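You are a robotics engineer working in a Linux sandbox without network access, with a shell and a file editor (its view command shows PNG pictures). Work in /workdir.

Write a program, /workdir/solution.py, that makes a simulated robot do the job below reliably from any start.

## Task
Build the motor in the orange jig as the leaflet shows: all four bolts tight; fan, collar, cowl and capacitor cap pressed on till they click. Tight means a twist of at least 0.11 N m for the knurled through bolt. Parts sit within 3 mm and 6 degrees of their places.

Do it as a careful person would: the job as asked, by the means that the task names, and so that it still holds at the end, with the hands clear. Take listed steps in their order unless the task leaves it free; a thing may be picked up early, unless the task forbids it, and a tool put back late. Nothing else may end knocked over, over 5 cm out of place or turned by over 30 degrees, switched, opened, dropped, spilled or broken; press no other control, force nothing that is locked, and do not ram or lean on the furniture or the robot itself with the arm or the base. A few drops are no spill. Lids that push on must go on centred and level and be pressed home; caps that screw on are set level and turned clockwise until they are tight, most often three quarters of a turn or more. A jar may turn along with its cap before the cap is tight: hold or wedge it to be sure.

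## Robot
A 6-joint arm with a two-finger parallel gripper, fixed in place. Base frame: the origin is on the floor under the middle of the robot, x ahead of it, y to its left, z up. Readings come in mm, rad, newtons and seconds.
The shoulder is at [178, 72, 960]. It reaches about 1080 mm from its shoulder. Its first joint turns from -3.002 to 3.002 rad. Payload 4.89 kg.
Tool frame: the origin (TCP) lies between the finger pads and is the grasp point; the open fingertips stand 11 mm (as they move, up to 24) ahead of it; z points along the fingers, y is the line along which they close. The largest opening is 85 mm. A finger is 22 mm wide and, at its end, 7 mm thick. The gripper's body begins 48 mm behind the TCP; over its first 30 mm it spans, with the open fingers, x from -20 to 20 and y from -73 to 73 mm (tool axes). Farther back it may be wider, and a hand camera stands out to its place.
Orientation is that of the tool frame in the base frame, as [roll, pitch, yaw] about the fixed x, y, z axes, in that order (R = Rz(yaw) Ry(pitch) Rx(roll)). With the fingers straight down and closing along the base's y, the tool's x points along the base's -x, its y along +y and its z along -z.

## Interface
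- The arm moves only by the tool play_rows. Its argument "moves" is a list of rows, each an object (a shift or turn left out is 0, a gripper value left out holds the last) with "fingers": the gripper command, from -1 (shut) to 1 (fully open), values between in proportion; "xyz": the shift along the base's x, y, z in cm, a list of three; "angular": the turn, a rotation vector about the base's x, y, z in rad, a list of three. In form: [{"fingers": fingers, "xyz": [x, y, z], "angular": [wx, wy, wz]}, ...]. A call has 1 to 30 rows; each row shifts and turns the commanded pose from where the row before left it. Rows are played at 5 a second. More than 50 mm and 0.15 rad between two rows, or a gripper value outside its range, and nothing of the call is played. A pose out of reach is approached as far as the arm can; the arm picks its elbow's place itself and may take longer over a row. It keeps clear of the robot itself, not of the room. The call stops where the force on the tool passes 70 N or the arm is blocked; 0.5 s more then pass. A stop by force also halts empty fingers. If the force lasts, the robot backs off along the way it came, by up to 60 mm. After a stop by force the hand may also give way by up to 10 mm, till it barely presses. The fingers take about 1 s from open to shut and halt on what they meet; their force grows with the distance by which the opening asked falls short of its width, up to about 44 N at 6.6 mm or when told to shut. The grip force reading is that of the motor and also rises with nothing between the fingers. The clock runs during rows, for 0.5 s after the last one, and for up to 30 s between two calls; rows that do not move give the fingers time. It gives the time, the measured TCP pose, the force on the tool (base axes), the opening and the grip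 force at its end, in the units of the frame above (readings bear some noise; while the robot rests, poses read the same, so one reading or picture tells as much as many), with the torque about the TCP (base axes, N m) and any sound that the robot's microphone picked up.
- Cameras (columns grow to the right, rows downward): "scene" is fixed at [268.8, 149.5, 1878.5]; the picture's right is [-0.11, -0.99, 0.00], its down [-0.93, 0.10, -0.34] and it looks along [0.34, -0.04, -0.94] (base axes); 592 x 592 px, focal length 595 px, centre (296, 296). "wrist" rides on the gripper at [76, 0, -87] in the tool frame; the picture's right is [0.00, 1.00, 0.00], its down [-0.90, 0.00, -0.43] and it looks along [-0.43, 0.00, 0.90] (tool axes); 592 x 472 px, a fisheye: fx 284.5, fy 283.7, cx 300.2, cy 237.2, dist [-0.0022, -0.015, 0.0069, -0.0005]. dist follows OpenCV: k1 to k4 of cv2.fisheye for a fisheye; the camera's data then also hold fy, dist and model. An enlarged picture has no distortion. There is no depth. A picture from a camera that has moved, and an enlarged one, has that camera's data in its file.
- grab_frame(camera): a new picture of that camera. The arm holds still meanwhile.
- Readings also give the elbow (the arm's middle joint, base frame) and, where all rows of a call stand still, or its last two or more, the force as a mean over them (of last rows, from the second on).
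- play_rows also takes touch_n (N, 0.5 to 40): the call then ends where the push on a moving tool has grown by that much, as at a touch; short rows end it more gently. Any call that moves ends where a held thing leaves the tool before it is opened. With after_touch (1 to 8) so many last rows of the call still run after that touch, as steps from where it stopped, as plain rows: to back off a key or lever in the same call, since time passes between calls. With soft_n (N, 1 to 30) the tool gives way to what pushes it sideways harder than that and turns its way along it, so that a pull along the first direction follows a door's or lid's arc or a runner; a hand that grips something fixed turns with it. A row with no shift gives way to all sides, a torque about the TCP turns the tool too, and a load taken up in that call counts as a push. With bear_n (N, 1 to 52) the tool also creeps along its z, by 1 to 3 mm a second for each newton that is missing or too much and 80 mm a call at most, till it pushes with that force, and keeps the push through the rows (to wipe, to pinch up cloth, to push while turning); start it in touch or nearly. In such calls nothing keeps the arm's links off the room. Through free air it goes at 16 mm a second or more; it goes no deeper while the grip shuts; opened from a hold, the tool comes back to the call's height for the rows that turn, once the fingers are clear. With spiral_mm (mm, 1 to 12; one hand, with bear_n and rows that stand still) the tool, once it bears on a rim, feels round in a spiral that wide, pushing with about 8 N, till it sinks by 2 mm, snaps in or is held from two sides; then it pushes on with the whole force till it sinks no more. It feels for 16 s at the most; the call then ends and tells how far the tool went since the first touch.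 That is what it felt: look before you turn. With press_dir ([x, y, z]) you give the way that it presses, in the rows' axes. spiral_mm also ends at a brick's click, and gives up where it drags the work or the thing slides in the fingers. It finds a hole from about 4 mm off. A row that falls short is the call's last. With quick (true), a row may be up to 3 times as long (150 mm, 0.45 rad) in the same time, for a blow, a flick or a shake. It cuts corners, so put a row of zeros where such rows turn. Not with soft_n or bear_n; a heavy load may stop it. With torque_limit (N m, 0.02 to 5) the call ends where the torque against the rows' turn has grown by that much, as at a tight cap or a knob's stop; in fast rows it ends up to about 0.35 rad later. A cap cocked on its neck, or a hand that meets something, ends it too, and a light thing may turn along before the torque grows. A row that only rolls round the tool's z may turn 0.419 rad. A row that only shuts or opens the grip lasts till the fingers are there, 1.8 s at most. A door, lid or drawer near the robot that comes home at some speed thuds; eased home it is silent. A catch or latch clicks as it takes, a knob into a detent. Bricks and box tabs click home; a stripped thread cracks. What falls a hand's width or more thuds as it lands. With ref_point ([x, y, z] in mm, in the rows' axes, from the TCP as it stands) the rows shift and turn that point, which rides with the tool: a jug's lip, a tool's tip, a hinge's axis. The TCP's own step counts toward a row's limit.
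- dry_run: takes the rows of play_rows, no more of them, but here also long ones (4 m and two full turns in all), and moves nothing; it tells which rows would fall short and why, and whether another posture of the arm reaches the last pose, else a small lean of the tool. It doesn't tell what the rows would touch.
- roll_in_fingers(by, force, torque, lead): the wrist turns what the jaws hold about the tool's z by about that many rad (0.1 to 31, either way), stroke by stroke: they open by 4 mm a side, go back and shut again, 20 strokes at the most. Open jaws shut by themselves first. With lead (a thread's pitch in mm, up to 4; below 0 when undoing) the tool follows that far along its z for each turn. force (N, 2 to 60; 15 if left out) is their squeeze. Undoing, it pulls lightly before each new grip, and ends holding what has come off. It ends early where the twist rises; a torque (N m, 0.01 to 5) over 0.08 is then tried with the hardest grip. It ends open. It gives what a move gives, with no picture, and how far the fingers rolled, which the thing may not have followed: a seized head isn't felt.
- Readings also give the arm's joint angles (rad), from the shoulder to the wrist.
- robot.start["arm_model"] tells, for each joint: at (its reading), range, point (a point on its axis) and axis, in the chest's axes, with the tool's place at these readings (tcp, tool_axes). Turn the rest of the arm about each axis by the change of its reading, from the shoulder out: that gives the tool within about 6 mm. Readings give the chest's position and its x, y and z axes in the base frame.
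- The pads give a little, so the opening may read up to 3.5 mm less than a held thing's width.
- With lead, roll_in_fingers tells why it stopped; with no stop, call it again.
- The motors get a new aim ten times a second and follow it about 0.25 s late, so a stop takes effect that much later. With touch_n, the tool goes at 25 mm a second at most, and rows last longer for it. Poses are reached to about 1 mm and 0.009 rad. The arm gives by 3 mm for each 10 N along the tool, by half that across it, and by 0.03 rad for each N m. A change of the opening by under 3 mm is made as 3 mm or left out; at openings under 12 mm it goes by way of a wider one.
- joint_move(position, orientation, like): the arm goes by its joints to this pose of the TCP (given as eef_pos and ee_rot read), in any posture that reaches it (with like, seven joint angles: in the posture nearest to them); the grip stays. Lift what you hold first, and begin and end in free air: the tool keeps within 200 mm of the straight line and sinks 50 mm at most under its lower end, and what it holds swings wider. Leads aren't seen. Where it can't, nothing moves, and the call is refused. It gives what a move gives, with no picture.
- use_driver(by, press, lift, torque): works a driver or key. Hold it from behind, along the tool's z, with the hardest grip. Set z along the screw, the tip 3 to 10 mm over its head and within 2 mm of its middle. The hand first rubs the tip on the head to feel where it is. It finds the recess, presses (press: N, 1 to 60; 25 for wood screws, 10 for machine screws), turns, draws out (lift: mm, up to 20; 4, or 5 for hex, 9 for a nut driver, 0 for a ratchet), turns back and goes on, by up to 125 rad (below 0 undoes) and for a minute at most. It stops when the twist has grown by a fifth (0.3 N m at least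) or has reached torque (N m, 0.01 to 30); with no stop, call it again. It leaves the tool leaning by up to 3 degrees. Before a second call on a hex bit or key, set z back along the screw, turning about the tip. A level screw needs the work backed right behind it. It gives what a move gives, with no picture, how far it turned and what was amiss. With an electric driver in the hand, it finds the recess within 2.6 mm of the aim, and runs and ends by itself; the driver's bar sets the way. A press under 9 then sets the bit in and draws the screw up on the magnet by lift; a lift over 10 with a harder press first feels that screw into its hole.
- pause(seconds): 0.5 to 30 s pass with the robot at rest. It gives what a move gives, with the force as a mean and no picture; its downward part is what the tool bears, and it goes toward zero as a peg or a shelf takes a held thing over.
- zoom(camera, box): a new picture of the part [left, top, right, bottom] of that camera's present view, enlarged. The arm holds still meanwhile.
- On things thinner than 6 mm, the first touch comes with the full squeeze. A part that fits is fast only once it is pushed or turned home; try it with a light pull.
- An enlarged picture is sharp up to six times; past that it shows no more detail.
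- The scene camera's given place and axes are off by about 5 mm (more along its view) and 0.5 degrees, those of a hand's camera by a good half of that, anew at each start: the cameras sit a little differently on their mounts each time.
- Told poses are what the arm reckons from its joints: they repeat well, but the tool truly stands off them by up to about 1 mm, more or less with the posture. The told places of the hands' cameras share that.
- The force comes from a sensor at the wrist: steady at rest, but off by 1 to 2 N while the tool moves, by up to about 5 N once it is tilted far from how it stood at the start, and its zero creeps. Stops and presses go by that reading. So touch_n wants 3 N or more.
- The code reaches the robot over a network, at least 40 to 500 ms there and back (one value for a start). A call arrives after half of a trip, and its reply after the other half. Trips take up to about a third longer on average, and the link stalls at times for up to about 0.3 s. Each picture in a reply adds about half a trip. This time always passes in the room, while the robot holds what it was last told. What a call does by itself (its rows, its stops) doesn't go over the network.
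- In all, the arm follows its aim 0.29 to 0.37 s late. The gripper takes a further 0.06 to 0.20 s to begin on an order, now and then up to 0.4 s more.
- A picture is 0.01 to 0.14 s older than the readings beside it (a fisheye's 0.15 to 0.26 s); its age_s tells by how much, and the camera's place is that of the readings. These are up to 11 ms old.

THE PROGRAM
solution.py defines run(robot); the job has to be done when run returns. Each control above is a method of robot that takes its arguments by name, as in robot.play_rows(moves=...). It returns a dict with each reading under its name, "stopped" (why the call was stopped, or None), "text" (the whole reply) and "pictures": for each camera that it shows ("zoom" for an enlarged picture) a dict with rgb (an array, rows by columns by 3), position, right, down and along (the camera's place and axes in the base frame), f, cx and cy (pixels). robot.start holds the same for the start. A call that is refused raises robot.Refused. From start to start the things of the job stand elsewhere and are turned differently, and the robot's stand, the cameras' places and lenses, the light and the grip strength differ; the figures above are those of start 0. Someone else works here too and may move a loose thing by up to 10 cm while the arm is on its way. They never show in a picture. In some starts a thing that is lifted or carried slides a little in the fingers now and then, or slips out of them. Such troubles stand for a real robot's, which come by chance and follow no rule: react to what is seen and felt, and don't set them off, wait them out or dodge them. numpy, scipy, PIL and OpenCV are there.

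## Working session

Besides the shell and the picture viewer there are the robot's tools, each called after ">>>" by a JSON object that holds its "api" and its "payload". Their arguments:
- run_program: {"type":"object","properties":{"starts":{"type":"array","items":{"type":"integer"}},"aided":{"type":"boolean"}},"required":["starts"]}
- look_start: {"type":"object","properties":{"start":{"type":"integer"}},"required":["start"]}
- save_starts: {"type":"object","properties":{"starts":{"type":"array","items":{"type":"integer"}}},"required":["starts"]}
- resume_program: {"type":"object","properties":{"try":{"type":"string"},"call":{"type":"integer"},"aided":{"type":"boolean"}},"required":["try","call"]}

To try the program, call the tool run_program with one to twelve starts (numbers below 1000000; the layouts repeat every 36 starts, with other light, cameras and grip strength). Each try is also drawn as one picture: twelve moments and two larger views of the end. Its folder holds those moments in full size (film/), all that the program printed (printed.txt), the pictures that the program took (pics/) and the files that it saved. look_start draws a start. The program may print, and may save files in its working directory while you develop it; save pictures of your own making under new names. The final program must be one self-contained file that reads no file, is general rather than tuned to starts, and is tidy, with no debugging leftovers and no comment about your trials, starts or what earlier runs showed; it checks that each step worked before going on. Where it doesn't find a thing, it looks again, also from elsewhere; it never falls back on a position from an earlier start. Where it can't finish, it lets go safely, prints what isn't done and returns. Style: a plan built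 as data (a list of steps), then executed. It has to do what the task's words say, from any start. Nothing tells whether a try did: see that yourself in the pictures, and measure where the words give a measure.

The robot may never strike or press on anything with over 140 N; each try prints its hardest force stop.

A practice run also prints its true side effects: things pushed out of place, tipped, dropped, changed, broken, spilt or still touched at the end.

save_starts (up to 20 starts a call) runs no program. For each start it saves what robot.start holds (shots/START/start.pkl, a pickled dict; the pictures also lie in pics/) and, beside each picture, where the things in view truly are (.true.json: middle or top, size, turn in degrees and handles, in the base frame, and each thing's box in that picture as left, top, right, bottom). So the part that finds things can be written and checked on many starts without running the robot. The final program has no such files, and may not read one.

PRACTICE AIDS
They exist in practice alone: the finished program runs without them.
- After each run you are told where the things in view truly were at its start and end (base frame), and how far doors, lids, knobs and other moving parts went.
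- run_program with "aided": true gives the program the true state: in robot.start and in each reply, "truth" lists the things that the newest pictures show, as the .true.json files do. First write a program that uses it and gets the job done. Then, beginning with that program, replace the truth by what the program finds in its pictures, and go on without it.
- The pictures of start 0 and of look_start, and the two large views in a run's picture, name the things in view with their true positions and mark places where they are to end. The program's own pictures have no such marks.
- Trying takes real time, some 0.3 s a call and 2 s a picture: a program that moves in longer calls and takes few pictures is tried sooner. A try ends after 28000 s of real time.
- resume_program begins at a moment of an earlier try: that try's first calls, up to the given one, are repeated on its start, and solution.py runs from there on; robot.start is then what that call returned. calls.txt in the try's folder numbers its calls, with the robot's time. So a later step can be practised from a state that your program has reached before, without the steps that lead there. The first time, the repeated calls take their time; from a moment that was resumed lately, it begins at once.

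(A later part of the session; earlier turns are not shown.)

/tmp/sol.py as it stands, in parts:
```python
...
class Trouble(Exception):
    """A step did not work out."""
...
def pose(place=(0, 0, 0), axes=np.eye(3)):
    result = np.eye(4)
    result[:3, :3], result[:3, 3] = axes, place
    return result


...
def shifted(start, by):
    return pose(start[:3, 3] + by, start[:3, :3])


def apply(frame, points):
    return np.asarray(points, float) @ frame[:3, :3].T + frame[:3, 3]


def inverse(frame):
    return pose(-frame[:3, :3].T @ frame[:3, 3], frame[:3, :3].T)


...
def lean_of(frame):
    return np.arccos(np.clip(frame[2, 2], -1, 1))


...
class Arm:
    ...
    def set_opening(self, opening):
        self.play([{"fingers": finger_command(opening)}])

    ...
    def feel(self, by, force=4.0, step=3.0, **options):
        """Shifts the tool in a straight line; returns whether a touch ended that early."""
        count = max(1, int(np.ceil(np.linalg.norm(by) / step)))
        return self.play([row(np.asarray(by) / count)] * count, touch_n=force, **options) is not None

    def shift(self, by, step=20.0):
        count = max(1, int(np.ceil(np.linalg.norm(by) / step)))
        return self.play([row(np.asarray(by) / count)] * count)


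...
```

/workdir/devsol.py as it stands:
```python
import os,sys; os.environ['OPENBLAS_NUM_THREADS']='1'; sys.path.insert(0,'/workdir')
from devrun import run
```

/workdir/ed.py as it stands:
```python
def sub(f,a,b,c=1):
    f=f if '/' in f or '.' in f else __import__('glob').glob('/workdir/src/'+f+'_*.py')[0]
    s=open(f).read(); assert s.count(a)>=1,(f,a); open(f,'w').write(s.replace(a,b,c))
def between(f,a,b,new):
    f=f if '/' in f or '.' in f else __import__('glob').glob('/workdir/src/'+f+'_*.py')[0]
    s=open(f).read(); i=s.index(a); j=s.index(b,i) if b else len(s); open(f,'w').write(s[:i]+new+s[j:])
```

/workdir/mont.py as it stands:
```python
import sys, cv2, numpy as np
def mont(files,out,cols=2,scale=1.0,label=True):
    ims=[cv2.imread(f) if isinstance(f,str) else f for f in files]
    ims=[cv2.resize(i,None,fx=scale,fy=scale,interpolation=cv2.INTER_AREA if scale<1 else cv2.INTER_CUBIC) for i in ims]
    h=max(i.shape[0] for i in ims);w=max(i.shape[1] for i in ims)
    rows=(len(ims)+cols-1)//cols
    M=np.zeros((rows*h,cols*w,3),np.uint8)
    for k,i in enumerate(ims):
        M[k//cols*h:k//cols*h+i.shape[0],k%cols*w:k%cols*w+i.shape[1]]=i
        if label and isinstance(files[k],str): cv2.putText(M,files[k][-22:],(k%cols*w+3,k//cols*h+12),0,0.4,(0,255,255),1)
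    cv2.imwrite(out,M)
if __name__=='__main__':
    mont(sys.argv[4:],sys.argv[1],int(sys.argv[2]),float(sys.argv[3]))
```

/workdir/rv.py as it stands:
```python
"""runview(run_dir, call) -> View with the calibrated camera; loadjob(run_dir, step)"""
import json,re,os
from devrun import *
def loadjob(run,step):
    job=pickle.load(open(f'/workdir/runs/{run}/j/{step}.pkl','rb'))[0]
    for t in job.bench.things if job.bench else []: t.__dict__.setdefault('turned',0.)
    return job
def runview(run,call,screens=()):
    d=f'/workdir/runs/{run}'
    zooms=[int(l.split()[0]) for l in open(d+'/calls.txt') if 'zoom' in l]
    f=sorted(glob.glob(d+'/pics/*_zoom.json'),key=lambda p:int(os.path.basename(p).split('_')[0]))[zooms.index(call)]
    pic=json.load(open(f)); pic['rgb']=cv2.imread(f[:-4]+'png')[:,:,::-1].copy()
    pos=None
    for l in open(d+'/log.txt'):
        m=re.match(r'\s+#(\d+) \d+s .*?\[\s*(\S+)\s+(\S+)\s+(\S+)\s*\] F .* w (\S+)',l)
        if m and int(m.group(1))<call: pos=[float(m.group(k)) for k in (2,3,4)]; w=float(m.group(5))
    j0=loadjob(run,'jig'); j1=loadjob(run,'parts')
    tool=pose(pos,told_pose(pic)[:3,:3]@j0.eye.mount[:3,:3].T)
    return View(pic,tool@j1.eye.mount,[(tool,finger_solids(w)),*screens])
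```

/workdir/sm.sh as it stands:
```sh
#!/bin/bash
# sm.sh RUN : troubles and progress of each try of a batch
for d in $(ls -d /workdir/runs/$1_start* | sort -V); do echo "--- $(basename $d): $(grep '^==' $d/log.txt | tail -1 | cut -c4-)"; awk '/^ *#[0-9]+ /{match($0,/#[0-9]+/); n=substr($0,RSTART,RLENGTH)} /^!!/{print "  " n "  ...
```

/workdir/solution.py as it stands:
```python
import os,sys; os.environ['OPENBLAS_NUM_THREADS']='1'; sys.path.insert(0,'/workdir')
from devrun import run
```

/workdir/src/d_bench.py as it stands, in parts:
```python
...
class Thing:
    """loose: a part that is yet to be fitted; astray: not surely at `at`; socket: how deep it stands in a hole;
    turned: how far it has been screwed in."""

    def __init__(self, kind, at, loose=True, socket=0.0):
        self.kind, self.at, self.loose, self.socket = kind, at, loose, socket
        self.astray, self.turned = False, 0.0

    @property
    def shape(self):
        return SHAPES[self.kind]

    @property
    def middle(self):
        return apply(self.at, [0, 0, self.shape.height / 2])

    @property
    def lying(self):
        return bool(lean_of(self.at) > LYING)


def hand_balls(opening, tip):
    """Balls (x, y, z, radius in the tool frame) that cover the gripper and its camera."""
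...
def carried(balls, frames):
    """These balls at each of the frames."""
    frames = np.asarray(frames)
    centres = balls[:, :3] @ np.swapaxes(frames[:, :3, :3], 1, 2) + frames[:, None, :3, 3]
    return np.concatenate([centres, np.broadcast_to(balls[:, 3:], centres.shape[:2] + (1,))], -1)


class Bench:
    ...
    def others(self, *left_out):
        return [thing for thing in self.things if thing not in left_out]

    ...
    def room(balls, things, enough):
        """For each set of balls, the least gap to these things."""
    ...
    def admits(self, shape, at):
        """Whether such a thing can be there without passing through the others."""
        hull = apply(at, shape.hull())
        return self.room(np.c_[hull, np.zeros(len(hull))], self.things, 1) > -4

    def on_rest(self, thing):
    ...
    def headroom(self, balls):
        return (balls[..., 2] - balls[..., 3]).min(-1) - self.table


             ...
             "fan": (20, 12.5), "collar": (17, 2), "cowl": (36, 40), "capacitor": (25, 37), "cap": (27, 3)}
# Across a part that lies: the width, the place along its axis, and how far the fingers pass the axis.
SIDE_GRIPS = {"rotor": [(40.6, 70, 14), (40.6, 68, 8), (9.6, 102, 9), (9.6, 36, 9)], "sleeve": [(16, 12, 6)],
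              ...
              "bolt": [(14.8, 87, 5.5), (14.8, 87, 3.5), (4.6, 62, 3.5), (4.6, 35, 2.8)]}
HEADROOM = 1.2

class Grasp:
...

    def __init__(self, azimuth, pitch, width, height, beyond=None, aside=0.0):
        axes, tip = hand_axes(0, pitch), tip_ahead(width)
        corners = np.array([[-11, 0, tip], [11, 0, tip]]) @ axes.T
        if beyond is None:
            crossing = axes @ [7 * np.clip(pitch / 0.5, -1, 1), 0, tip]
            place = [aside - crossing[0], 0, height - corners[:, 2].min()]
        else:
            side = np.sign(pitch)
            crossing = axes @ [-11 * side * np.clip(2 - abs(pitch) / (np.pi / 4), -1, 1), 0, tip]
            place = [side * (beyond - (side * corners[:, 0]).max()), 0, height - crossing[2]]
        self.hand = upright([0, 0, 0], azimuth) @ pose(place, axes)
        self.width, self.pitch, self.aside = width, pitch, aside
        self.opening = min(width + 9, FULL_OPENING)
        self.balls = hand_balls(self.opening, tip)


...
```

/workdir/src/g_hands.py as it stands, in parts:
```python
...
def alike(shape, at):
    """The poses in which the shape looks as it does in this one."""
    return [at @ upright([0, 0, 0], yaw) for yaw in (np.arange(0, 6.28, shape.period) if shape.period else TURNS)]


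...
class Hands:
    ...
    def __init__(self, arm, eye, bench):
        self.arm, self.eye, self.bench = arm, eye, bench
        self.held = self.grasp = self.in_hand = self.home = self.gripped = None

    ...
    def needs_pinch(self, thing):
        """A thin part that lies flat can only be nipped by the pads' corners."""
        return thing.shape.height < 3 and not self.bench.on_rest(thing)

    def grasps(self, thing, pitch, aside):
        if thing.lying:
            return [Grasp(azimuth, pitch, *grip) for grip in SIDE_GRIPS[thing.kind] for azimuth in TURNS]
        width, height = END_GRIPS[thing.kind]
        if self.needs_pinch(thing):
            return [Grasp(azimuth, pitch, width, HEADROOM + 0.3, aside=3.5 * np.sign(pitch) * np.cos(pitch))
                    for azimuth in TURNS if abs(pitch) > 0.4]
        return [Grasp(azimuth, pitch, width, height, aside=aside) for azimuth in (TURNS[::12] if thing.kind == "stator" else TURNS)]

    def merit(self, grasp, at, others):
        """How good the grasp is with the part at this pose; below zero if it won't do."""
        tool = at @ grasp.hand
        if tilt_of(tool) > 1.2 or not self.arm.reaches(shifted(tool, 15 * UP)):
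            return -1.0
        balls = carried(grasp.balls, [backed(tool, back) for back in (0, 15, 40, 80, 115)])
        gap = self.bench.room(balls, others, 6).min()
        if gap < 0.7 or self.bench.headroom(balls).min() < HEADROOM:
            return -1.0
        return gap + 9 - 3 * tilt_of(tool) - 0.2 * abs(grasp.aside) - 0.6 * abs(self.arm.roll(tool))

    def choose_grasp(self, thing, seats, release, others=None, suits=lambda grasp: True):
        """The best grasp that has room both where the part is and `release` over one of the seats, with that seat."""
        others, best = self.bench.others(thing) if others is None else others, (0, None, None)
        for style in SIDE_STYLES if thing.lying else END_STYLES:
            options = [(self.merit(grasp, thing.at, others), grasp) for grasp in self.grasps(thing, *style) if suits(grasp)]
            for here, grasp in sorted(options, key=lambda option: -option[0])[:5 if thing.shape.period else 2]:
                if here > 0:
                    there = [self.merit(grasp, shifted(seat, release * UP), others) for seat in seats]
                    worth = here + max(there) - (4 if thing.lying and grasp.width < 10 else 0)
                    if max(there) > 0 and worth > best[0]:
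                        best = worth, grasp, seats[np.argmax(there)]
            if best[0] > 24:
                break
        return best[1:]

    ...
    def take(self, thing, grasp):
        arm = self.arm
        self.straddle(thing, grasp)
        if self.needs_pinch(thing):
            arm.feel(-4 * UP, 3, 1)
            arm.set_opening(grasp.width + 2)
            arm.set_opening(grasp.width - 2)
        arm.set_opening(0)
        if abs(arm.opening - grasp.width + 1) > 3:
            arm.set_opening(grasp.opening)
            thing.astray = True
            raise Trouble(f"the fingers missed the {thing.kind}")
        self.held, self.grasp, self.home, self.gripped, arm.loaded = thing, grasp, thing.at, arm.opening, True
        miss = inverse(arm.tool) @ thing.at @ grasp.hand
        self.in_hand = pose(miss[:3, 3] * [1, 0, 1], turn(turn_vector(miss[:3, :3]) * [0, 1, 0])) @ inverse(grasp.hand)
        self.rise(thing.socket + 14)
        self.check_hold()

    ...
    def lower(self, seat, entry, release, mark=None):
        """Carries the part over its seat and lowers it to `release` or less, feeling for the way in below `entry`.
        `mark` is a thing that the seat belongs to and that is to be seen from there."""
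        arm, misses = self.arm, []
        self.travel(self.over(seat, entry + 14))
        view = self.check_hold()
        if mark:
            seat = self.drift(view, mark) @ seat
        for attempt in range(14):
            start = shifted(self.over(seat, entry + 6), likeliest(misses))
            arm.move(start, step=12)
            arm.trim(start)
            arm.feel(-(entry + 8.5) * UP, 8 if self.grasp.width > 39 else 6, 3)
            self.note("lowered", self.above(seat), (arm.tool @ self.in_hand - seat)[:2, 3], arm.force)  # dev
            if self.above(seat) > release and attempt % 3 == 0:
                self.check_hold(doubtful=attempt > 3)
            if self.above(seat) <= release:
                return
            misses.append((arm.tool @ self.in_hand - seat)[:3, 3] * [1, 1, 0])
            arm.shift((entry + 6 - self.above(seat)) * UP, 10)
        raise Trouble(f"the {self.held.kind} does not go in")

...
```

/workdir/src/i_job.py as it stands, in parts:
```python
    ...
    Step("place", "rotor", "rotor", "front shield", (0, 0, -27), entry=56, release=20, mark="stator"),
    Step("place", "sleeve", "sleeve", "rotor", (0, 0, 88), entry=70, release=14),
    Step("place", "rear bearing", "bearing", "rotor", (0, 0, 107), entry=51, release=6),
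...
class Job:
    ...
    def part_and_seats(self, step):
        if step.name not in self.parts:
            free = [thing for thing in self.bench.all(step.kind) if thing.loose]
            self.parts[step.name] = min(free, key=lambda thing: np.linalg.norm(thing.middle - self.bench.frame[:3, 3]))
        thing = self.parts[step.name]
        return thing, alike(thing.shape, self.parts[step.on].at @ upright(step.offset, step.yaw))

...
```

```bash
cd /workdir && awk '/^== rotor at/,0' runs/036_start2/log.txt | grep -v '^      #' | cut -c1-190 | awk '!s[$0]++' | head -60; ls runs/036_start2/ | head -150 | tr '\n' ' '
```

```text
== rotor at call 145, clock 275.2, real 339, cpu 61
   grasp rotor 0 0 7.8
   #147 locate rotor: moved [1.1  0.48 0.08] [-0.  0. -0.] share 0.70 at [602.9 472.1   3.9] ERR [-0.1  0.2  0.1] tilt 0
   #149 locate rotor: moved [-0.05  0.1  -0.01] [ 0. -0.  0.] share 0.76 at [602.8 472.2   3.9] ERR [-0.2  0.3  0.1] tilt 0
   #153 hold-loose rotor: moved [-0.11  0.32 -0.25] [ 0.1 -0.   0. ] share 0.75 at [602.9 472.   65.1] 
   #153 hold-loose rotor: moved [-0.    0.39 -0.24] [ 0.2 -0.1  0. ] share 0.74 at [603.  472.   65.2] 
   #153 hold-loose rotor: moved [-0.22  0.27  0.29] [ 0.2 -0.1 -0. ] share 0.77 at [602.8 471.9  65.7] 
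   #153 hold-loose rotor: moved [-2.55 -1.24  2.38] [-0.5  1.  -0. ] share 0.54 at [600.4 470.4  67.8] 
   #153 hold rotor: moved [-0.21  0.21 -0.04] [ 0.1 -0.  -0. ] share 0.76 at [602.8 471.9  65.4] ERR [-0.5  0.1  0.6] tilt 0
   ** dropped on purpose at [470.83 510.34 128.16]
!! rotor: a part slipped out of the fingers
   #161 scan rotor: moved [-0.02 -0.03  0.05] [-0. -0. -0.] share 0.79 at [505.6 499.8   0.1] ERR [-0.4 -0.2  0.2] tilt 0
   #162 scan rotor: moved [-93.65 101.03   9.87] [  7.1  -7.9 176.8] share 0.33 at [228.  422.7  30.3] ERR [-226.  -135.9  -57.8] tilt 0
   #163 scan rotor: moved [11.04 23.74  4.04] [15.4 -4.1  0.4] share 0.47 at [436.  529.8  56.1] ERR [-75.5   8.9  53.2] tilt 0
   #165 locate rotor: moved [0.57 0.16 0.  ] [ 0. -0.  0.] share 0.77 at [506.2 500.    0.1] ERR [0.1 0.  0.2] tilt 0
   #167 locate rotor: moved [-0.28 -0.11  0.06] [-0.  0. -0.] share 0.78 at [505.9 499.9   0.1] ERR [-0.2 -0.1  0.3] tilt 0
   #171 hold-loose rotor: moved [-0.64 -0.68  1.25] [-0.2  0.1  0. ] share 0.69 at [504.9 499.3  15.4] 
   #171 hold-loose rotor: moved [ 0.09 -0.25  0.03] [-0.1 -0.2 -0. ] share 0.77 at [505.7 499.7  14.1] 
   #171 hold-loose rotor: moved [-2.03 -1.59  2.22] [-0.7  0.8  0. ] share 0.46 at [503.5 498.4  16.3] 
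   #171 hold-loose rotor: moved [ 0.6   0.14 -0.92] [ 0.1 -0.4 -0. ] share 0.78 at [506.2 500.1  13.2] 
   #171 hold rotor: moved [-0.02 -0.22 -0.02] [-0.1 -0.1 -0. ] share 0.75 at [505.6 499.7  14.1] ERR [ 0.4 -0.2  0.3] tilt 0
   ** dropped on purpose at [505.56 500.13 122.19]
   #179 scan rotor: moved [-0.14  0.08  0.06] [-0.  0. -0.] share 0.79 at [506.7 501.1   0.1] ERR [-0.3  0.1  0.3] tilt 0
   #180 scan rotor: moved [ 2.38 -1.98  0.  ] [0. 0. 0.] share -0.15 at [336.6 308.5  20.4] ERR [-226.  -136.6  -58.3] tilt 0
   #181 scan rotor: moved [-0.29  1.36  0.  ] [-0.  -0.   0.5] share 0.17 at [573.2 475.3  20.4] ERR [  2.2  20.3 -58.3] tilt 0
   #183 locate rotor: moved [0.31 0.27 0.02] [-0. -0.  0.] share 0.81 at [507.  501.4   0.1] ERR [-0.   0.4  0.3] tilt 0
   #185 locate rotor: moved [-0.16 -0.21 -0.03] [ 0. -0.  0.] share 0.78 at [506.8 501.2   0.1] ERR [-0.2  0.2  0.2] tilt 0
   #189 hold-loose rotor: moved [-1.54 -1.25  2.08] [-0.6  0.6  0. ] share 0.54 at [505.3 499.4  16.3] 
   #189 hold-loose rotor: moved [ 0.44  0.26 -0.01] [ 0.1 -0.2 -0. ] share 0.76 at [507.2 500.9  14.2] 
   #189 hold-loose rotor: moved [-0.84 -0.75  1.28] [-0.4  0.4  0. ] share 0.59 at [506.  499.9  15.5] 
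   #189 hold-loose rotor: moved [ 0.81  0.58 -0.99] [ 0.2 -0.3  0. ] share 0.72 at [507.6 501.3  13.3] 
   #189 hold rotor: moved [ 0.17  0.13 -0.03] [ 0.  -0.1 -0. ] share 0.73 at [507.  500.8  14.2] ERR [-0.1 -0.   1.4] tilt 0
   ** dropped on purpose at [424.81 523.79 128.32]
   #196 locate rotor: moved [-0.01 -0.67 17.91] [ 0.1 -0.3  0. ] share 0.24 at [424.5 522.9  24.9] ERR [ 10.1  -2.3 -10.9] tilt 90
   #199 scan rotor: moved [-1.78  2.24 -0.  ] [0.  0.  0.1] share 0.37 at [302.7 339.   20.4] ERR [-166.7 -129.8  -94.3] tilt 90
   #200 scan rotor: moved [-2.66  2.43 -0.  ] [-0.  -0.   0.1] share 0.30 at [158.6 482.8  20.4] ERR [-199.1  -97.5  -94.3] tilt 90
   #201 scan rotor: moved [  3.93   3.84 -15.09] [0.1 0.2 1.2] share 0.67 at [488.5 497.5 115.3] ERR [ 0.6 -0.1  0.9] tilt 90
   #204 scan rotor: moved [ 0.42 -0.18  0.  ] [0. 0. 0.] share 0.35 at [327.  317.2  20.4] ERR [-142.5 -151.8  -94.3] tilt 90
   #205 scan rotor: moved [ 0.39  2.58 -9.92] [-0.3 -1.3  0.4] share 0.74 at [489.  496.1 120.5] ERR [ 1.3 -1.   4. ] tilt 90
   #206 scan rotor: moved [ 2.42 -0.72  0.  ] [-0.  -0.   0.7] share -0.07 at [100.6 494.3  20.4] ERR [-349.8   39.2  -94.3] tilt 90
   #209 scan rotor: moved [-0.19 -0.25  0.  ] [0.  0.  0.2] share 0.46 at [176.6 466.6  20.4] ERR [-181.2 -113.7  -94.3] tilt 90
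   #210 scan rotor: moved [-0.64  0.46  0.  ] [-0.  -0.  -0.1] share 0.48 at [352.8 291.6  20.4] ERR [-116.9 -177.6  -94.3] tilt 90
   #211 scan rotor: moved [  4.08   1.72 -14.21] [-0.  -0.1  1. ] share 0.66 at [488.4 497.5 116.2] ERR [0.6 0.2 1.4] tilt 90
   #220 scan rotor: moved [-1.99  1.68 -0.  ] [-0.  -0.   0.1] share 0.36 at [-44.4 678.   20.4] ERR [-402.2   97.7  -94.3] tilt 90
   #225 scan rotor: moved [-1.94  1.92 -0.  ] [ 0.  0. -0.] share 0.33 at [306.9 327.   20.4] ERR [-162.5 -141.9  -94.3] tilt 90
   #228 scan rotor: moved [ 0.2  -0.88 -0.  ] [-0.   0.   0.1] share 0.21 at [589.8 -67.8  20.4] ERR [ 251.2 -569.7  -94.3] tilt 90
   #233 scan rotor: moved [25.17 25.12 43.08] [ 1.6  2.3 -2.3] share 0.46 at [391.4 310.4  63.5] ERR [  31.2 -272.1  -55. ] tilt 90
   #234 scan rotor: moved [-2.75 -3.12 -0.08] [-0.  0.  0.] share 0.07 at [312.2 541.   -0.1] ERR [-101.7   16.   -35.9] tilt 90
   #237 scan rotor: moved [3.96 2.43 0.  ] [-0.   0.   0.5] share 0.45 at [-62.6 854.2  20.4] ERR [-420.9  384.9  -94.3] tilt 90
   #238 scan rotor: moved [ 0.13 -0.1  -0.  ] [0. 0. 0.] share 0.34 at [180.7 471.5  20.4] ERR [-177.6 -109.2  -94.3] tilt 90
   #241 scan rotor: moved [ 3.14  2.42 -0.  ] [-0.   0.  -0.2] share 0.38 at [  92.  1022.4   20.4] ERR [-377.   440.9  -94.3] tilt 90
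   #242 scan rotor: moved [1.83 1.06 0.  ] [-0.   0.   0.1] share 0.40 at [-79.5 850.1  20.4] ERR [-437.3  380.4  -94.3] tilt 90
   #245 scan rotor: moved [ 1.3  -1.31 -0.  ] [-0. -0. -0.] share 0.35 at [ -5.8 641.8  20.4] ERR [-363.6   61.4  -94.3] tilt 90
   #256 scan rotor: moved [0.72 2.43 0.  ] [ 0.  -0.   0.5] share 0.43 at [896.2 172.9  20.4] ERR [ 425.2 -406.6  -94.3] tilt 90
   #257 scan rotor: moved [-2.28 -2.34  0.  ] [ 0.  -0.  -0.6] share 0.41 at [851.1 130.4  20.4] ERR [ 380.8 -449.8  -94.3] tilt 90
   #264 scan rotor: moved [-0.23 -0.41  0.  ] [-0.  -0.  -0.1] share 0.35 at [-10.5 646.3  20.4] ERR [-480.   177.3  -94.3] tilt 90
   #265 scan rotor: moved [ 0.1  -0.68  0.  ] [-0. -0.  0.] share 0.33 at [-67.2 702.5  20.4] ERR [-424.8  122.4  -94.3] tilt 90
   #268 scan rotor: moved [ 0.13 -0.42 -0.  ] [ 0.   0.  -0.2] share 0.34 at [ 59.5 576.   20.4] ERR [-298.5   -4.6  -94.3] tilt 90
   #271 scan rotor: moved [-3.45  3.19  0.  ] [-0.  -0.   0.4] share 0.19 at [280.8 355.2  20.4] ERR [-189.1 -114.2  -94.3] tilt 90
   #272 scan rotor: moved [-4.22  8.75  0.  ] [ 0.  -0.   3.2] share 0.30 at [681.3  22.4  20.4] ERR [ 198.7 -541.6  -94.3] tilt 90
calls.txt film film.png j log.txt o_019_scan_rack_2.jpg o_022_scan_stator_70.jpg o_023_scan_fan_73.jpg o_027_scan_bearing_91.jpg o_028_scan_bearing_36.jpg o_029_scan_washer_38.jpg o_030_scan_washer_23.jpg o_032_scan_cap_23.jpg o_038_scan_rear_shield_12.jpg o_040_scan_stator_12.jpg o_046_scan_collar_12.jpg o_052_size_stator_56.jpg o_052_size_stator_6.jpg o_052_size_stator_9.jpg o_055_scan_cowl_6.jpg o_058_scan_front_shield_50.jpg o_067_scan_sleeve_0.jpg o_070_scan_capacitor_94.jpg o_071_scan_rotor_0.jpg o_073_rest_rest_44.jpg o_073_scan_washer_44.jpg o_079_size_rotor_41.jpg o_079_size_rotor_91.jpg o_079_size_rotor_94.jpg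 o_081_locate_front_shield_23.jpg o_083_locate_front_shield_23.jpg o_087_hold_front_shield_23.jpg o_089_hold_front_shield_23.jpg o_094_locate_front_shield_23.jpg o_096_locate_bearing_23.jpg o_098_locate_bearing_23.jpg o_102_hold_bearing_23.jpg o_104_hold_bearing_23.jpg o_109_locate_bearing_23.jpg o_111_locate_stator_23.jpg o_113_locate_stator_23.jpg o_117_hold_stator_23.jpg o_119_hold_stator_23.jpg o_125_locate_stator_23.jpg o_127_locate_rack_23.jpg o_129_locate_rotor_23.jpg o_131_locate_rotor_23.jpg o_135_hold_rotor_23.jpg o_137_hold_rotor_23.jpg o_137_mark_rack_23.jpg o_145_locate_rotor_23.jpg o_147_locate_rotor_23.jpg o_149_locate_rotor_23.jpg o_153_hold_rotor_23.jpg o_161_scan_rotor_12.jpg o_163_scan_rotor_3.jpg o_165_locate_rotor_23.jpg o_167_locate_rotor_23.jpg o_171_hold_rotor_23.jpg o_179_scan_rotor_12.jpg o_183_locate_rotor_23.jpg o_185_locate_rotor_23.jpg o_189_hold_rotor_23.jpg o_196_locate_rotor_23.jpg o_201_scan_rotor_12.jpg o_205_scan_rotor_47.jpg o_209_scan_rotor_12.jpg o_210_scan_rotor_47.jpg o_211_scan_rotor_12.jpg o_233_scan_rotor_3.jpg o_237_scan_rotor_50.jpg o_311_locate_rotor_23.jpg o_316_scan_rotor_12.jpg o_326_scan_rotor_12.jpg o_348_scan_rotor_3.jpg o_426_locate_rotor_23.jpg o_431_scan_rotor_12.jpg o_439_scan_rotor_12.jpg o_440_scan_rotor_47.jpg o_441_scan_rotor_12.jpg o_542_locate_rotor_23.jpg o_547_scan_rotor_12.jpg o_555_scan_rotor_12.jpg o_557_scan_rotor_12.jpg o_654_locate_rotor_23.jpg o_659_scan_rotor_12.jpg o_664_scan_rotor_12.jpg o_667_scan_rotor_12.jpg o_668_scan_rotor_47.jpg o_669_scan_rotor_12.jpg o_766_locate_rotor_23.jpg o_771_scan_rotor_12.jpg o_776_scan_rotor_12.jpg o_779_scan_rotor_12.jpg o_780_scan_rotor_47.jpg o_781_scan_rotor_12.jpg o_884_locate_rotor_23.jpg o_887_scan_rotor_12.jpg o_896_scan_rotor_47.jpg o_898_scan_rotor_47.jpg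 pics printed.txt solution.py v 
```

```bash
cd /workdir && python3 mont.py /tmp/m.png 3 0.8 runs/036_start2/o_196_locate_rotor_23.jpg runs/036_start2/o_201_scan_rotor_12.jpg runs/036_start2/o_205_scan_rotor_47.jpg
```

```text
(no output)
```

View /tmp/m.png

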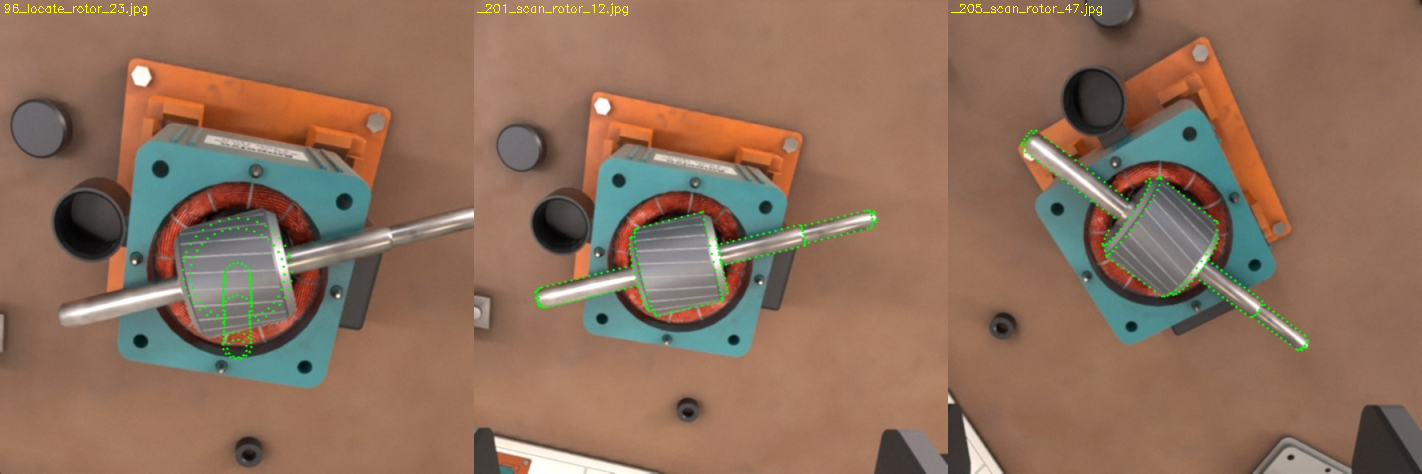

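```bash
cd /workdir && cat > e40.py <<'E'
from ed import *
# rotor sunk in the stator's recess
sub('d','''        """Whether such a thing can be there without passing through the others."""
        hull = apply(at, shape.hull())
        return self.room(np.c_[hull, np.zeros(len(hull))], self.things, 1) > -4
''','''        """Whether such a thing can be there without passing through the others; if it lies, it may sag into them."""
        hull = shape.hull()
        if lean_of(at) > LYING:
            hull[:, :2] = hull[:, :2].clip(-6, 6)
        return self.room(np.c_[apply(at, hull), np.zeros(len(hull))], self.things, 1) > -4
''')
between('d','# Across a part that lies','HEADROOM =','''# Across a part that lies: the width, the place along its axis, how far the fingers pass the axis, and how much
# less sure that hold is.
SIDE_GRIPS = {"rotor": [(40.6, 70, 14, 0), (40.6, 68, 8, 0), (9.6, 102, 9, 4), (9.6, 36, 9, 4), (40.6, 69, 3, 7)],
              "sleeve": [(16, 12, 6, 0)], "capacitor": [(25, 41, 10.5, 0), (25, 26, 7, 1), (25, 10, 7, 1)],
              "bolt": [(14.8, 87, 5.5, 0), (14.8, 87, 3.5, 0), (4.6, 62, 3.5, 4), (4.6, 35, 2.8, 4)]}
''')
sub('d','def __init__(self, azimuth, pitch, width, height, beyond=None, aside=0.0):','def __init__(self, azimuth, pitch, width, height, beyond=None, drawback=0.0, aside=0.0):')
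sub('d','''        self.width, self.pitch, self.aside = width, pitch, aside
        self.opening = min(width + 9, FULL_OPENING)
        self.balls = hand_balls(self.opening, tip)
''','''        self.width, self.pitch, self.aside, self.drawback = width, pitch, aside, drawback
        self.opening, self.style = min(width + 9, FULL_OPENING), (pitch, height, aside)
        self.balls = hand_balls(self.opening, tip)
        self.pads = np.array([(x, side * width / 2, tip, 0) for x in (-11, -5, 0, 5, 11) for side in (-1, 1)])
''')
sub('d','''    turned: how far it has been screwed in."""''','''    turned: how far it has been screwed in; in_vain: the styles of grasp with which it did not go in."""''')
sub('d','self.astray, self.turned = False, 0.0','self.astray, self.turned, self.in_vain = False, 0.0, []')
sub('g','''        if gap < 0.7 or self.bench.headroom(balls).min() < HEADROOM:
            return -1.0
''','''        shut = self.bench.room(carried(grasp.pads, [tool]), others, 1).min()
        if gap < 0.7 or shut < 0 or self.bench.headroom(balls).min() < HEADROOM:
            return -1.0
''')
between('g','            options = [(self.merit(grasp, thing.at, others), grasp)','            if best[0] > 24','''            options = [(self.merit(grasp, thing.at, others), grasp) for grasp in self.grasps(thing, *style) if suits(grasp)]
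            options = [(here - grasp.drawback - 5 * thing.in_vain.count(grasp.style), grasp)
                       for here, grasp in options if here > 0]
            for here, grasp in sorted(options, key=lambda option: -option[0])[:5 if thing.shape.period else 2]:
                there = [self.merit(grasp, shifted(seat, release * UP), others) for seat in seats]
                if max(there) > 0 and here + max(there) > best[0]:
                    best = here + max(there), grasp, seats[np.argmax(there)]
''')
sub('g','else others, (0, None, None)','else others, (-np.inf, None, None)')
sub('g','''        raise Trouble(f"the {self.held.kind} does not go in")''','''        self.held.in_vain.append(self.grasp.style)
        raise Trouble(f"the {self.held.kind} does not go in")''')
between('g','        if self.needs_pinch(thing):\n            arm.feel','        if abs(arm.opening - grasp.width + 1)','''        pinch = self.needs_pinch(thing)
        if pinch:
            arm.feel(-4 * UP, 3, 1)
            arm.set_opening(grasp.width + 2)
        arm.set_opening(grasp.width - 2 if pinch else 0)
        miss = inverse(arm.tool) @ thing.at @ grasp.hand
        if pinch:
            arm.shift(6 * UP, 3)
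            arm.set_opening(0)
''')
sub('g','''        miss = inverse(arm.tool) @ thing.at @ grasp.hand
        self.in_hand =''','''        self.in_hand =''')
sub('i','(0, 0, 88), entry=70, release=14','(0, 0, 88), entry=70, release=22')
sub('rv.py',"t.__dict__.setdefault('turned',0.)","t.__dict__.setdefault('turned',0.); t.__dict__.setdefault('in_vain',[])")
E
python3 e40.py && sed -n '/def take/,/check_hold()/p' src/g_hands.py; cat exp1.py | head -60; cat > t26.py <<'E'
from rv import *
import time,glob
# grasp choice in all steps of recorded jobs
for run in sys.argv[1:]:
  for step in i_job.PLAN:
    if step.action not in('place','press','stand'): continue
    try: job=loadjob(run,step.name.replace(' ','_'))
    except FileNotFoundError: continue
    h=job.hands; t=time.time()
    if step.action=='stand':
        thing=job.bench.one('rotor'); rack=job.bench.one('rack')
        if not thing.lying: continue
        g,s=h.choose_grasp(thing,alike(thing.shape, rack.at @ pose([0, 0, RACK_FLOOR])),25,None,lambda grasp: grasp.width > 40 and 0 < grasp.pitch < 1)
    else:
        thing,seats=job.part_and_seats(step); g,s=h.choose_grasp(thing,seats,step.release)
    print(run[4:],step.name[:12],g and (g.style,g.drawback),'%.1f'%(time.time()-t),end=' | ')
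  print()
E
python3 t26.py 032_start13 032_start17 032_start6 029_start5
```

```text
    def take(self, thing, grasp):
        arm = self.arm
        self.straddle(thing, grasp)
        pinch = self.needs_pinch(thing)
        if pinch:
            arm.feel(-4 * UP, 3, 1)
            arm.set_opening(grasp.width + 2)
        arm.set_opening(grasp.width - 2 if pinch else 0)
        miss = inverse(arm.tool) @ thing.at @ grasp.hand
        if pinch:
            arm.shift(6 * UP, 3)
            arm.set_opening(0)
        if abs(arm.opening - grasp.width + 1) > 3:
            arm.set_opening(grasp.opening)
            thing.astray = True
            raise Trouble(f"the fingers missed the {thing.kind}")
        self.held, self.grasp, self.home, self.gripped, arm.loaded = thing, grasp, thing.at, arm.opening, True
        self.in_hand = pose(miss[:3, 3] * [1, 0, 1], turn(turn_vector(miss[:3, :3]) * [0, 1, 0])) @ inverse(grasp.hand)
        self.rise(thing.socket + 14)
        self.check_hold()
import os,sys; os.environ['OPENBLAS_NUM_THREADS']='1'; sys.path.insert(0,'/workdir')
from devrun import *
from i_job import *
def run(robot):
    job=Job(Counted(robot))
    for s in PLAN[:2]: print_step(job,s); job.do(s)
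    h,arm,b=job.hands,job.arm,job.bench; w=b.one('washer')
    job.set_aside(w,lambda t,p,r:h.choose_grasp(t,p,4.5)); assert w.at[2,3]<b.table+2
    for pitch,n,steps in [(0,0,(26.5,23)),(0,0,(26,22)),(0,4,(26.5,23)),(0,10,(26.5,23)),(0,10,(26,21)),(0,10,(26,22,0)),(0,20,(26,22)),(0,20,(0,)),(0,6,(0,)),(.15,0,(26,22)),(.15,8,(26,22)),(.4,0,(26,22)),(.4,8,(26,22)),(.4,8,(0,)),(.7,0,(26,22)),(.7,5,(0,))]:
      try:
        log('TRY',pitch,n,steps)
        gs=[]
        for az in TURNS:
            g=Grasp(az,pitch,24,1.5)
            if pitch:
                cs=apply(g.hand,[[x,0,tip_ahead(24)] for x in(-11,11)]); c=cs[cs[:,2].argmin()]; g.hand=shifted(g.hand,-c*[1,1,0]*.85)
            gs.append(g)
        g=max(gs,key=lambda g:h.merit(g,w.at,b.others(w)))
        h.straddle(w,g)
        arm.feel(-4*UP,3,1)
        for o in steps:
            if n: arm.play([row()]*2+[{'fingers':finger_command(o)}]+[row()]*2,bear_n=n,press_dir=[0,0,-1])
            else: arm.set_opening(o)
        r=(arm.opening,arm.place[2]-b.table,arm.force[2],arm.reply['grasp_force'])
        arm.shift(15*UP,5); arm.rest(1)
        v=h.look_at(w,20); cv2.imwrite(f'e_{arm.robot.n}.jpg',v.rgb[:,:,::-1])
        arm.shift(3*UP); o1=arm.opening
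        held=not h.locate(w,4); arm.set_opening(0); o2=arm.opening
        log('RESULT',pitch,n,steps,np.round(r,1),'lifted',o1,held,'then shut',o2)
        if arm.opening>15: arm.feel(-20*UP,4,2)
        arm.set_opening(33); arm.shift(60*UP); h.locate(w,15)
      except Exception as e: log('RESULT exc',pitch,n,steps,e); arm.shift(60*UP); h.locate(w,25)
start13 front shield ((0, 9.8, 0), 0.0) 0.1 | start13 front bearin ((0, 3, 0), 0.0) 0.2 | start13 stator ((0, 35, 0), 0.0) 0.0 | start13 rotor ((0, 133, 0), 0.0) 0.1 | start13 sleeve ((0, 8, 0), 0.0) 0.2 | start13 rear bearing ((0, 3, 0), 0.0) 0.2 | start13 washer ((0, -2.5, 0), 0.0) 0.2 | start13 rear shield ((0, 10, 0), 0.0) 0.1 | start13 fan ((0, 12.5, 0), 0.0) 0.1 | start13 collar ((0, 2, 0), 0.0) 0.2 | start13 cowl ((0.5, 40, 0), 0.0) 0.1 | start13 capacitor ((0.25, 37, 0), 0.0) 0.3 | start13 capacitor ca ((0.25, 3, 0), 0.0) 0.3 | 
start17 front shield ((0, 9.8, 0), 0.0) 0.1 | start17 front bearin ((0, 3, 0), 0.0) 0.2 | start17 stator ((0, 35, 0), 0.0) 0.0 | start17 rotor uprigh ((0.785, 68, 0.0), 0) 0.1 | start17 rotor ((0, 133, 0), 0.0) 0.1 | start17 sleeve ((0, 8, 0), 0.0) 0.2 | start17 rear bearing ((0, 3, 0), 0.0) 0.1 | start17 washer ((0, -2.5, 0), 0.0) 0.2 | start17 rear shield ((0, 10, 0), 0.0) 0.1 | start17 fan ((0, 12.5, 0), 0.0) 0.2 | start17 collar ((-0.5, 2, 0), 0.0) 0.2 | start17 cowl ((0.5, 40, 0), 0.0) 0.1 | start17 capacitor ((0.25, 37, 0), 0.0) 0.3 | start17 capacitor ca ((0.25, 3, 0), 0.0) 0.3 | 
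start6 front shield ((0, 9.8, 0), 0.0) 0.1 | start6 front bearin ((0, 3, 0), 0.0) 0.2 | start6 stator ((0, 35, 0), 0.0) 0.0 | start6 rotor ((0, 133, 0), 0.0) 0.1 | start6 sleeve ((0, 8, 0), 0.0) 0.1 | start6 rear bearing ((0, 3, 0), 0.0) 0.2 | start6 washer ((0, -2.5, 0), 0.0) 0.1 | start6 rear shield ((0, 10, 0), 0.0) 0.1 | start6 fan ((0, 12.5, 0), 0.0) 0.2 | start6 collar ((0, 2, 0), 0.0) 0.2 | start6 cowl ((0, 40, 0), 0.0) 0.1 | start6 capacitor ((0.25, 37, 0), 0.0) 0.4 | 
start5 front shield ((0.25, 9.8, 0), 0.0) 0.1 | start5 front bearin ((0, 3, 0), 0.0) 0.2 | start5 stator ((0, 35, 0), 0.0) 0.0 | start5 rotor uprigh ((0.95, 70, 0.0), 0) 0.6 | start5 rotor ((0, 133, 0), 0.0) 0.2 | start5 sleeve ((0, 8, 0), 0.0) 0.3 | start5 rear bearing ((0, 3, 0), 0.0) 0.2 | start5 washer ((0, -2.5, 0), 0.0) 0.1 | start5 rear shield ((0, 10, 0), 0.0) 0.2 | start5 bolt 1 ((0, 82, 0), 0.0) 0.2 | start5 bolt 2 ((0, 82, 0), 0.0) 0.1 | start5 bolt 3 ((0, 82, 0), 0.0) 0.2 | start5 bolt 4 ((0, 82, 0), 0.0) 0.2 | start5 fan ((0, 12.5, 0), 0.0) 0.2 | start5 collar ((0, 2, 0), 0.0) 0.2 | start5 cowl ((0, 40, 0), 0.0) 0.1 | start5 capacitor ((0.25, 37, 0), 0.0) 0.4 | start5 capacitor ca ((0.25, 3, 0), 0.0) 0.4 | 
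```

```bash
cd /workdir
cat > faults.json <<'E'
{"4": {"skip": ["bolt|fan|collar|cowl"], "drop": {"sleeve": [0.5, 0.7, 0.3], "washer": [-0.9, 0.5, 0.7], "capacitor": [0.5, 0.3, 0.7]}}, 
"14": {"skip": ["bolt|fan|collar|cowl"], "drop": {"sleeve": [0.7, 0.4, 0.55], "washer": [0.4, 0.6], "capacitor": [0.65, 0.4, -0.9], "capacitor cap": [0.6, 0.4]}}, 
"2": {"until": "sleeve", "drop": {"rotor": [0.5, 0.3, 0.65]}}}
E
cp devsol.py solution.py; df -h /workdir | tail -1; du -sh runs; free -m
```

```text
/dev/vda        252G  5.4G   76G   7% /
3.6G	runs
               total        used        free      shared  buff/cache   available
Mem:            3984         321        3489          13         419        3663
Swap:              0           0           0
```

>>> {"api": "run_program", "payload": {"starts": [2], "aided": true}}

```text
start 2: the program ran to its end; ended at 542 s after 266 calls; force stops 0; side effects: none; picture: runs/037_start2/film.png
truly, at the start (base frame, mm): front end shield middle [194.0, 552.0, 749.0], turned -23.0 degrees; ball bearing middle [531.0, 398.0, 744.0], turned -77.0 degrees; teal motor stator middle [368.0, 638.0, 777.0], turned -141.0 degrees; motor rotor middle [756.0, 184.0, 760.0], turned 180.0 degrees; brass spacer sleeve middle [309.0, 378.0, 749.0], turned 90.0 degrees; ball bearing middle [784.0, 491.0, 744.0], turned -70.0 degrees; red fibre washer middle [534.0, 228.0, 755.0], turned -58.0 degrees; rear end shield middle [241.0, 732.0, 750.0], turned 76.0 degrees; white run capacitor middle [440.0, 333.0, 767.0], turned 81.0 degrees; knurled through bolt middle [640.0, 434.0, 790.0], turned -45.0 degrees; knurled through bolt middle [663.0, 412.0, 790.0], turned -45.0 degrees; knurled through bolt middle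 [686.0, 389.0, 790.0], turned -45.0 degrees; knurled through bolt middle [708.0, 367.0, 790.0], turned -45.0 degrees; white cooling fan middle [617.0, 309.0, 751.0], turned 14.0 degrees; black fan collar middle [501.0, 646.0, 744.0], turned -86.0 degrees; teal fan cowl middle [207.0, 937.0, 769.0], turned 51.0 degrees
truly, at the end (base frame, mm): front end shield middle [424.0, 524.0, 783.0], turned -45.0 degrees; teal motor stator middle [432.0, 516.0, 819.0], turned -45.0 degrees; motor rotor middle [424.0, 523.0, 826.0], turned 90.0 degrees; brass spacer sleeve middle [424.0, 523.0, 844.0], turned 90.0 degrees; ball bearing middle [784.0, 491.0, 744.0], turned -70.0 degrees; red fibre washer middle [534.0, 228.0, 755.0], turned -58.0 degrees; rear end shield middle [241.0, 732.0, 750.0], turned 76.0 degrees; white run capacitor middle [440.0, 333.0, 767.0], turned 81.0 degrees; knurled through bolt middle [640.0, 434.0, 790.0], turned -45.0 degrees; knurled through bolt middle [663.0, 412.0, 790.0], turned -45.0 degrees; knurled through bolt middle [686.0, 389.0, 790.0], turned -45.0 degrees; knurled through bolt middle [708.0, 367.0, 790.0], turned -45.0 degrees; white cooling fan middle [617.0, 309.0, 751.0], turned 14.0 degrees; black fan collar middle [501.0, 646.0, 744.0], turned -86.0 degrees; teal fan cowl middle [207.0, 937.0, 769.0], turned 51.0 degrees; black capacitor cap middle [479.0, 433.0, 747.0], turned 124.0 degrees
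rotor: a part slipped out of the fingers
rotor: a part slipped out of the fingers
rotor: a part slipped out of the fingers
The motor is built.
```

```bash
cd /workdir && ./sm.sh 037 && cat faults.json && cat solution.py && ls runs | tail -3
```

```text
--- 037_start2: sleeve at call 251, clock 513.9, real 487, cpu 119
3   #165 rotor: a part slipped out of the fingers
1   #266 The motor is built.
{"4": {"skip": ["bolt|fan|collar|cowl"], "drop": {"sleeve": [0.5, 0.7, 0.3], "washer": [-0.9, 0.5, 0.7], "capacitor": [0.5, 0.3, 0.7]}}, 
"14": {"skip": ["bolt|fan|collar|cowl"], "drop": {"sleeve": [0.7, 0.4, 0.55], "washer": [0.4, 0.6], "capacitor": [0.65, 0.4, -0.9], "capacitor cap": [0.6, 0.4]}}, 
"2": {"until": "sleeve", "drop": {"rotor": [0.5, 0.3, 0.65]}}}
import os,sys; os.environ['OPENBLAS_NUM_THREADS']='1'; sys.path.insert(0,'/workdir')
from devrun import run
036_start6
036_start8
037_start2
```

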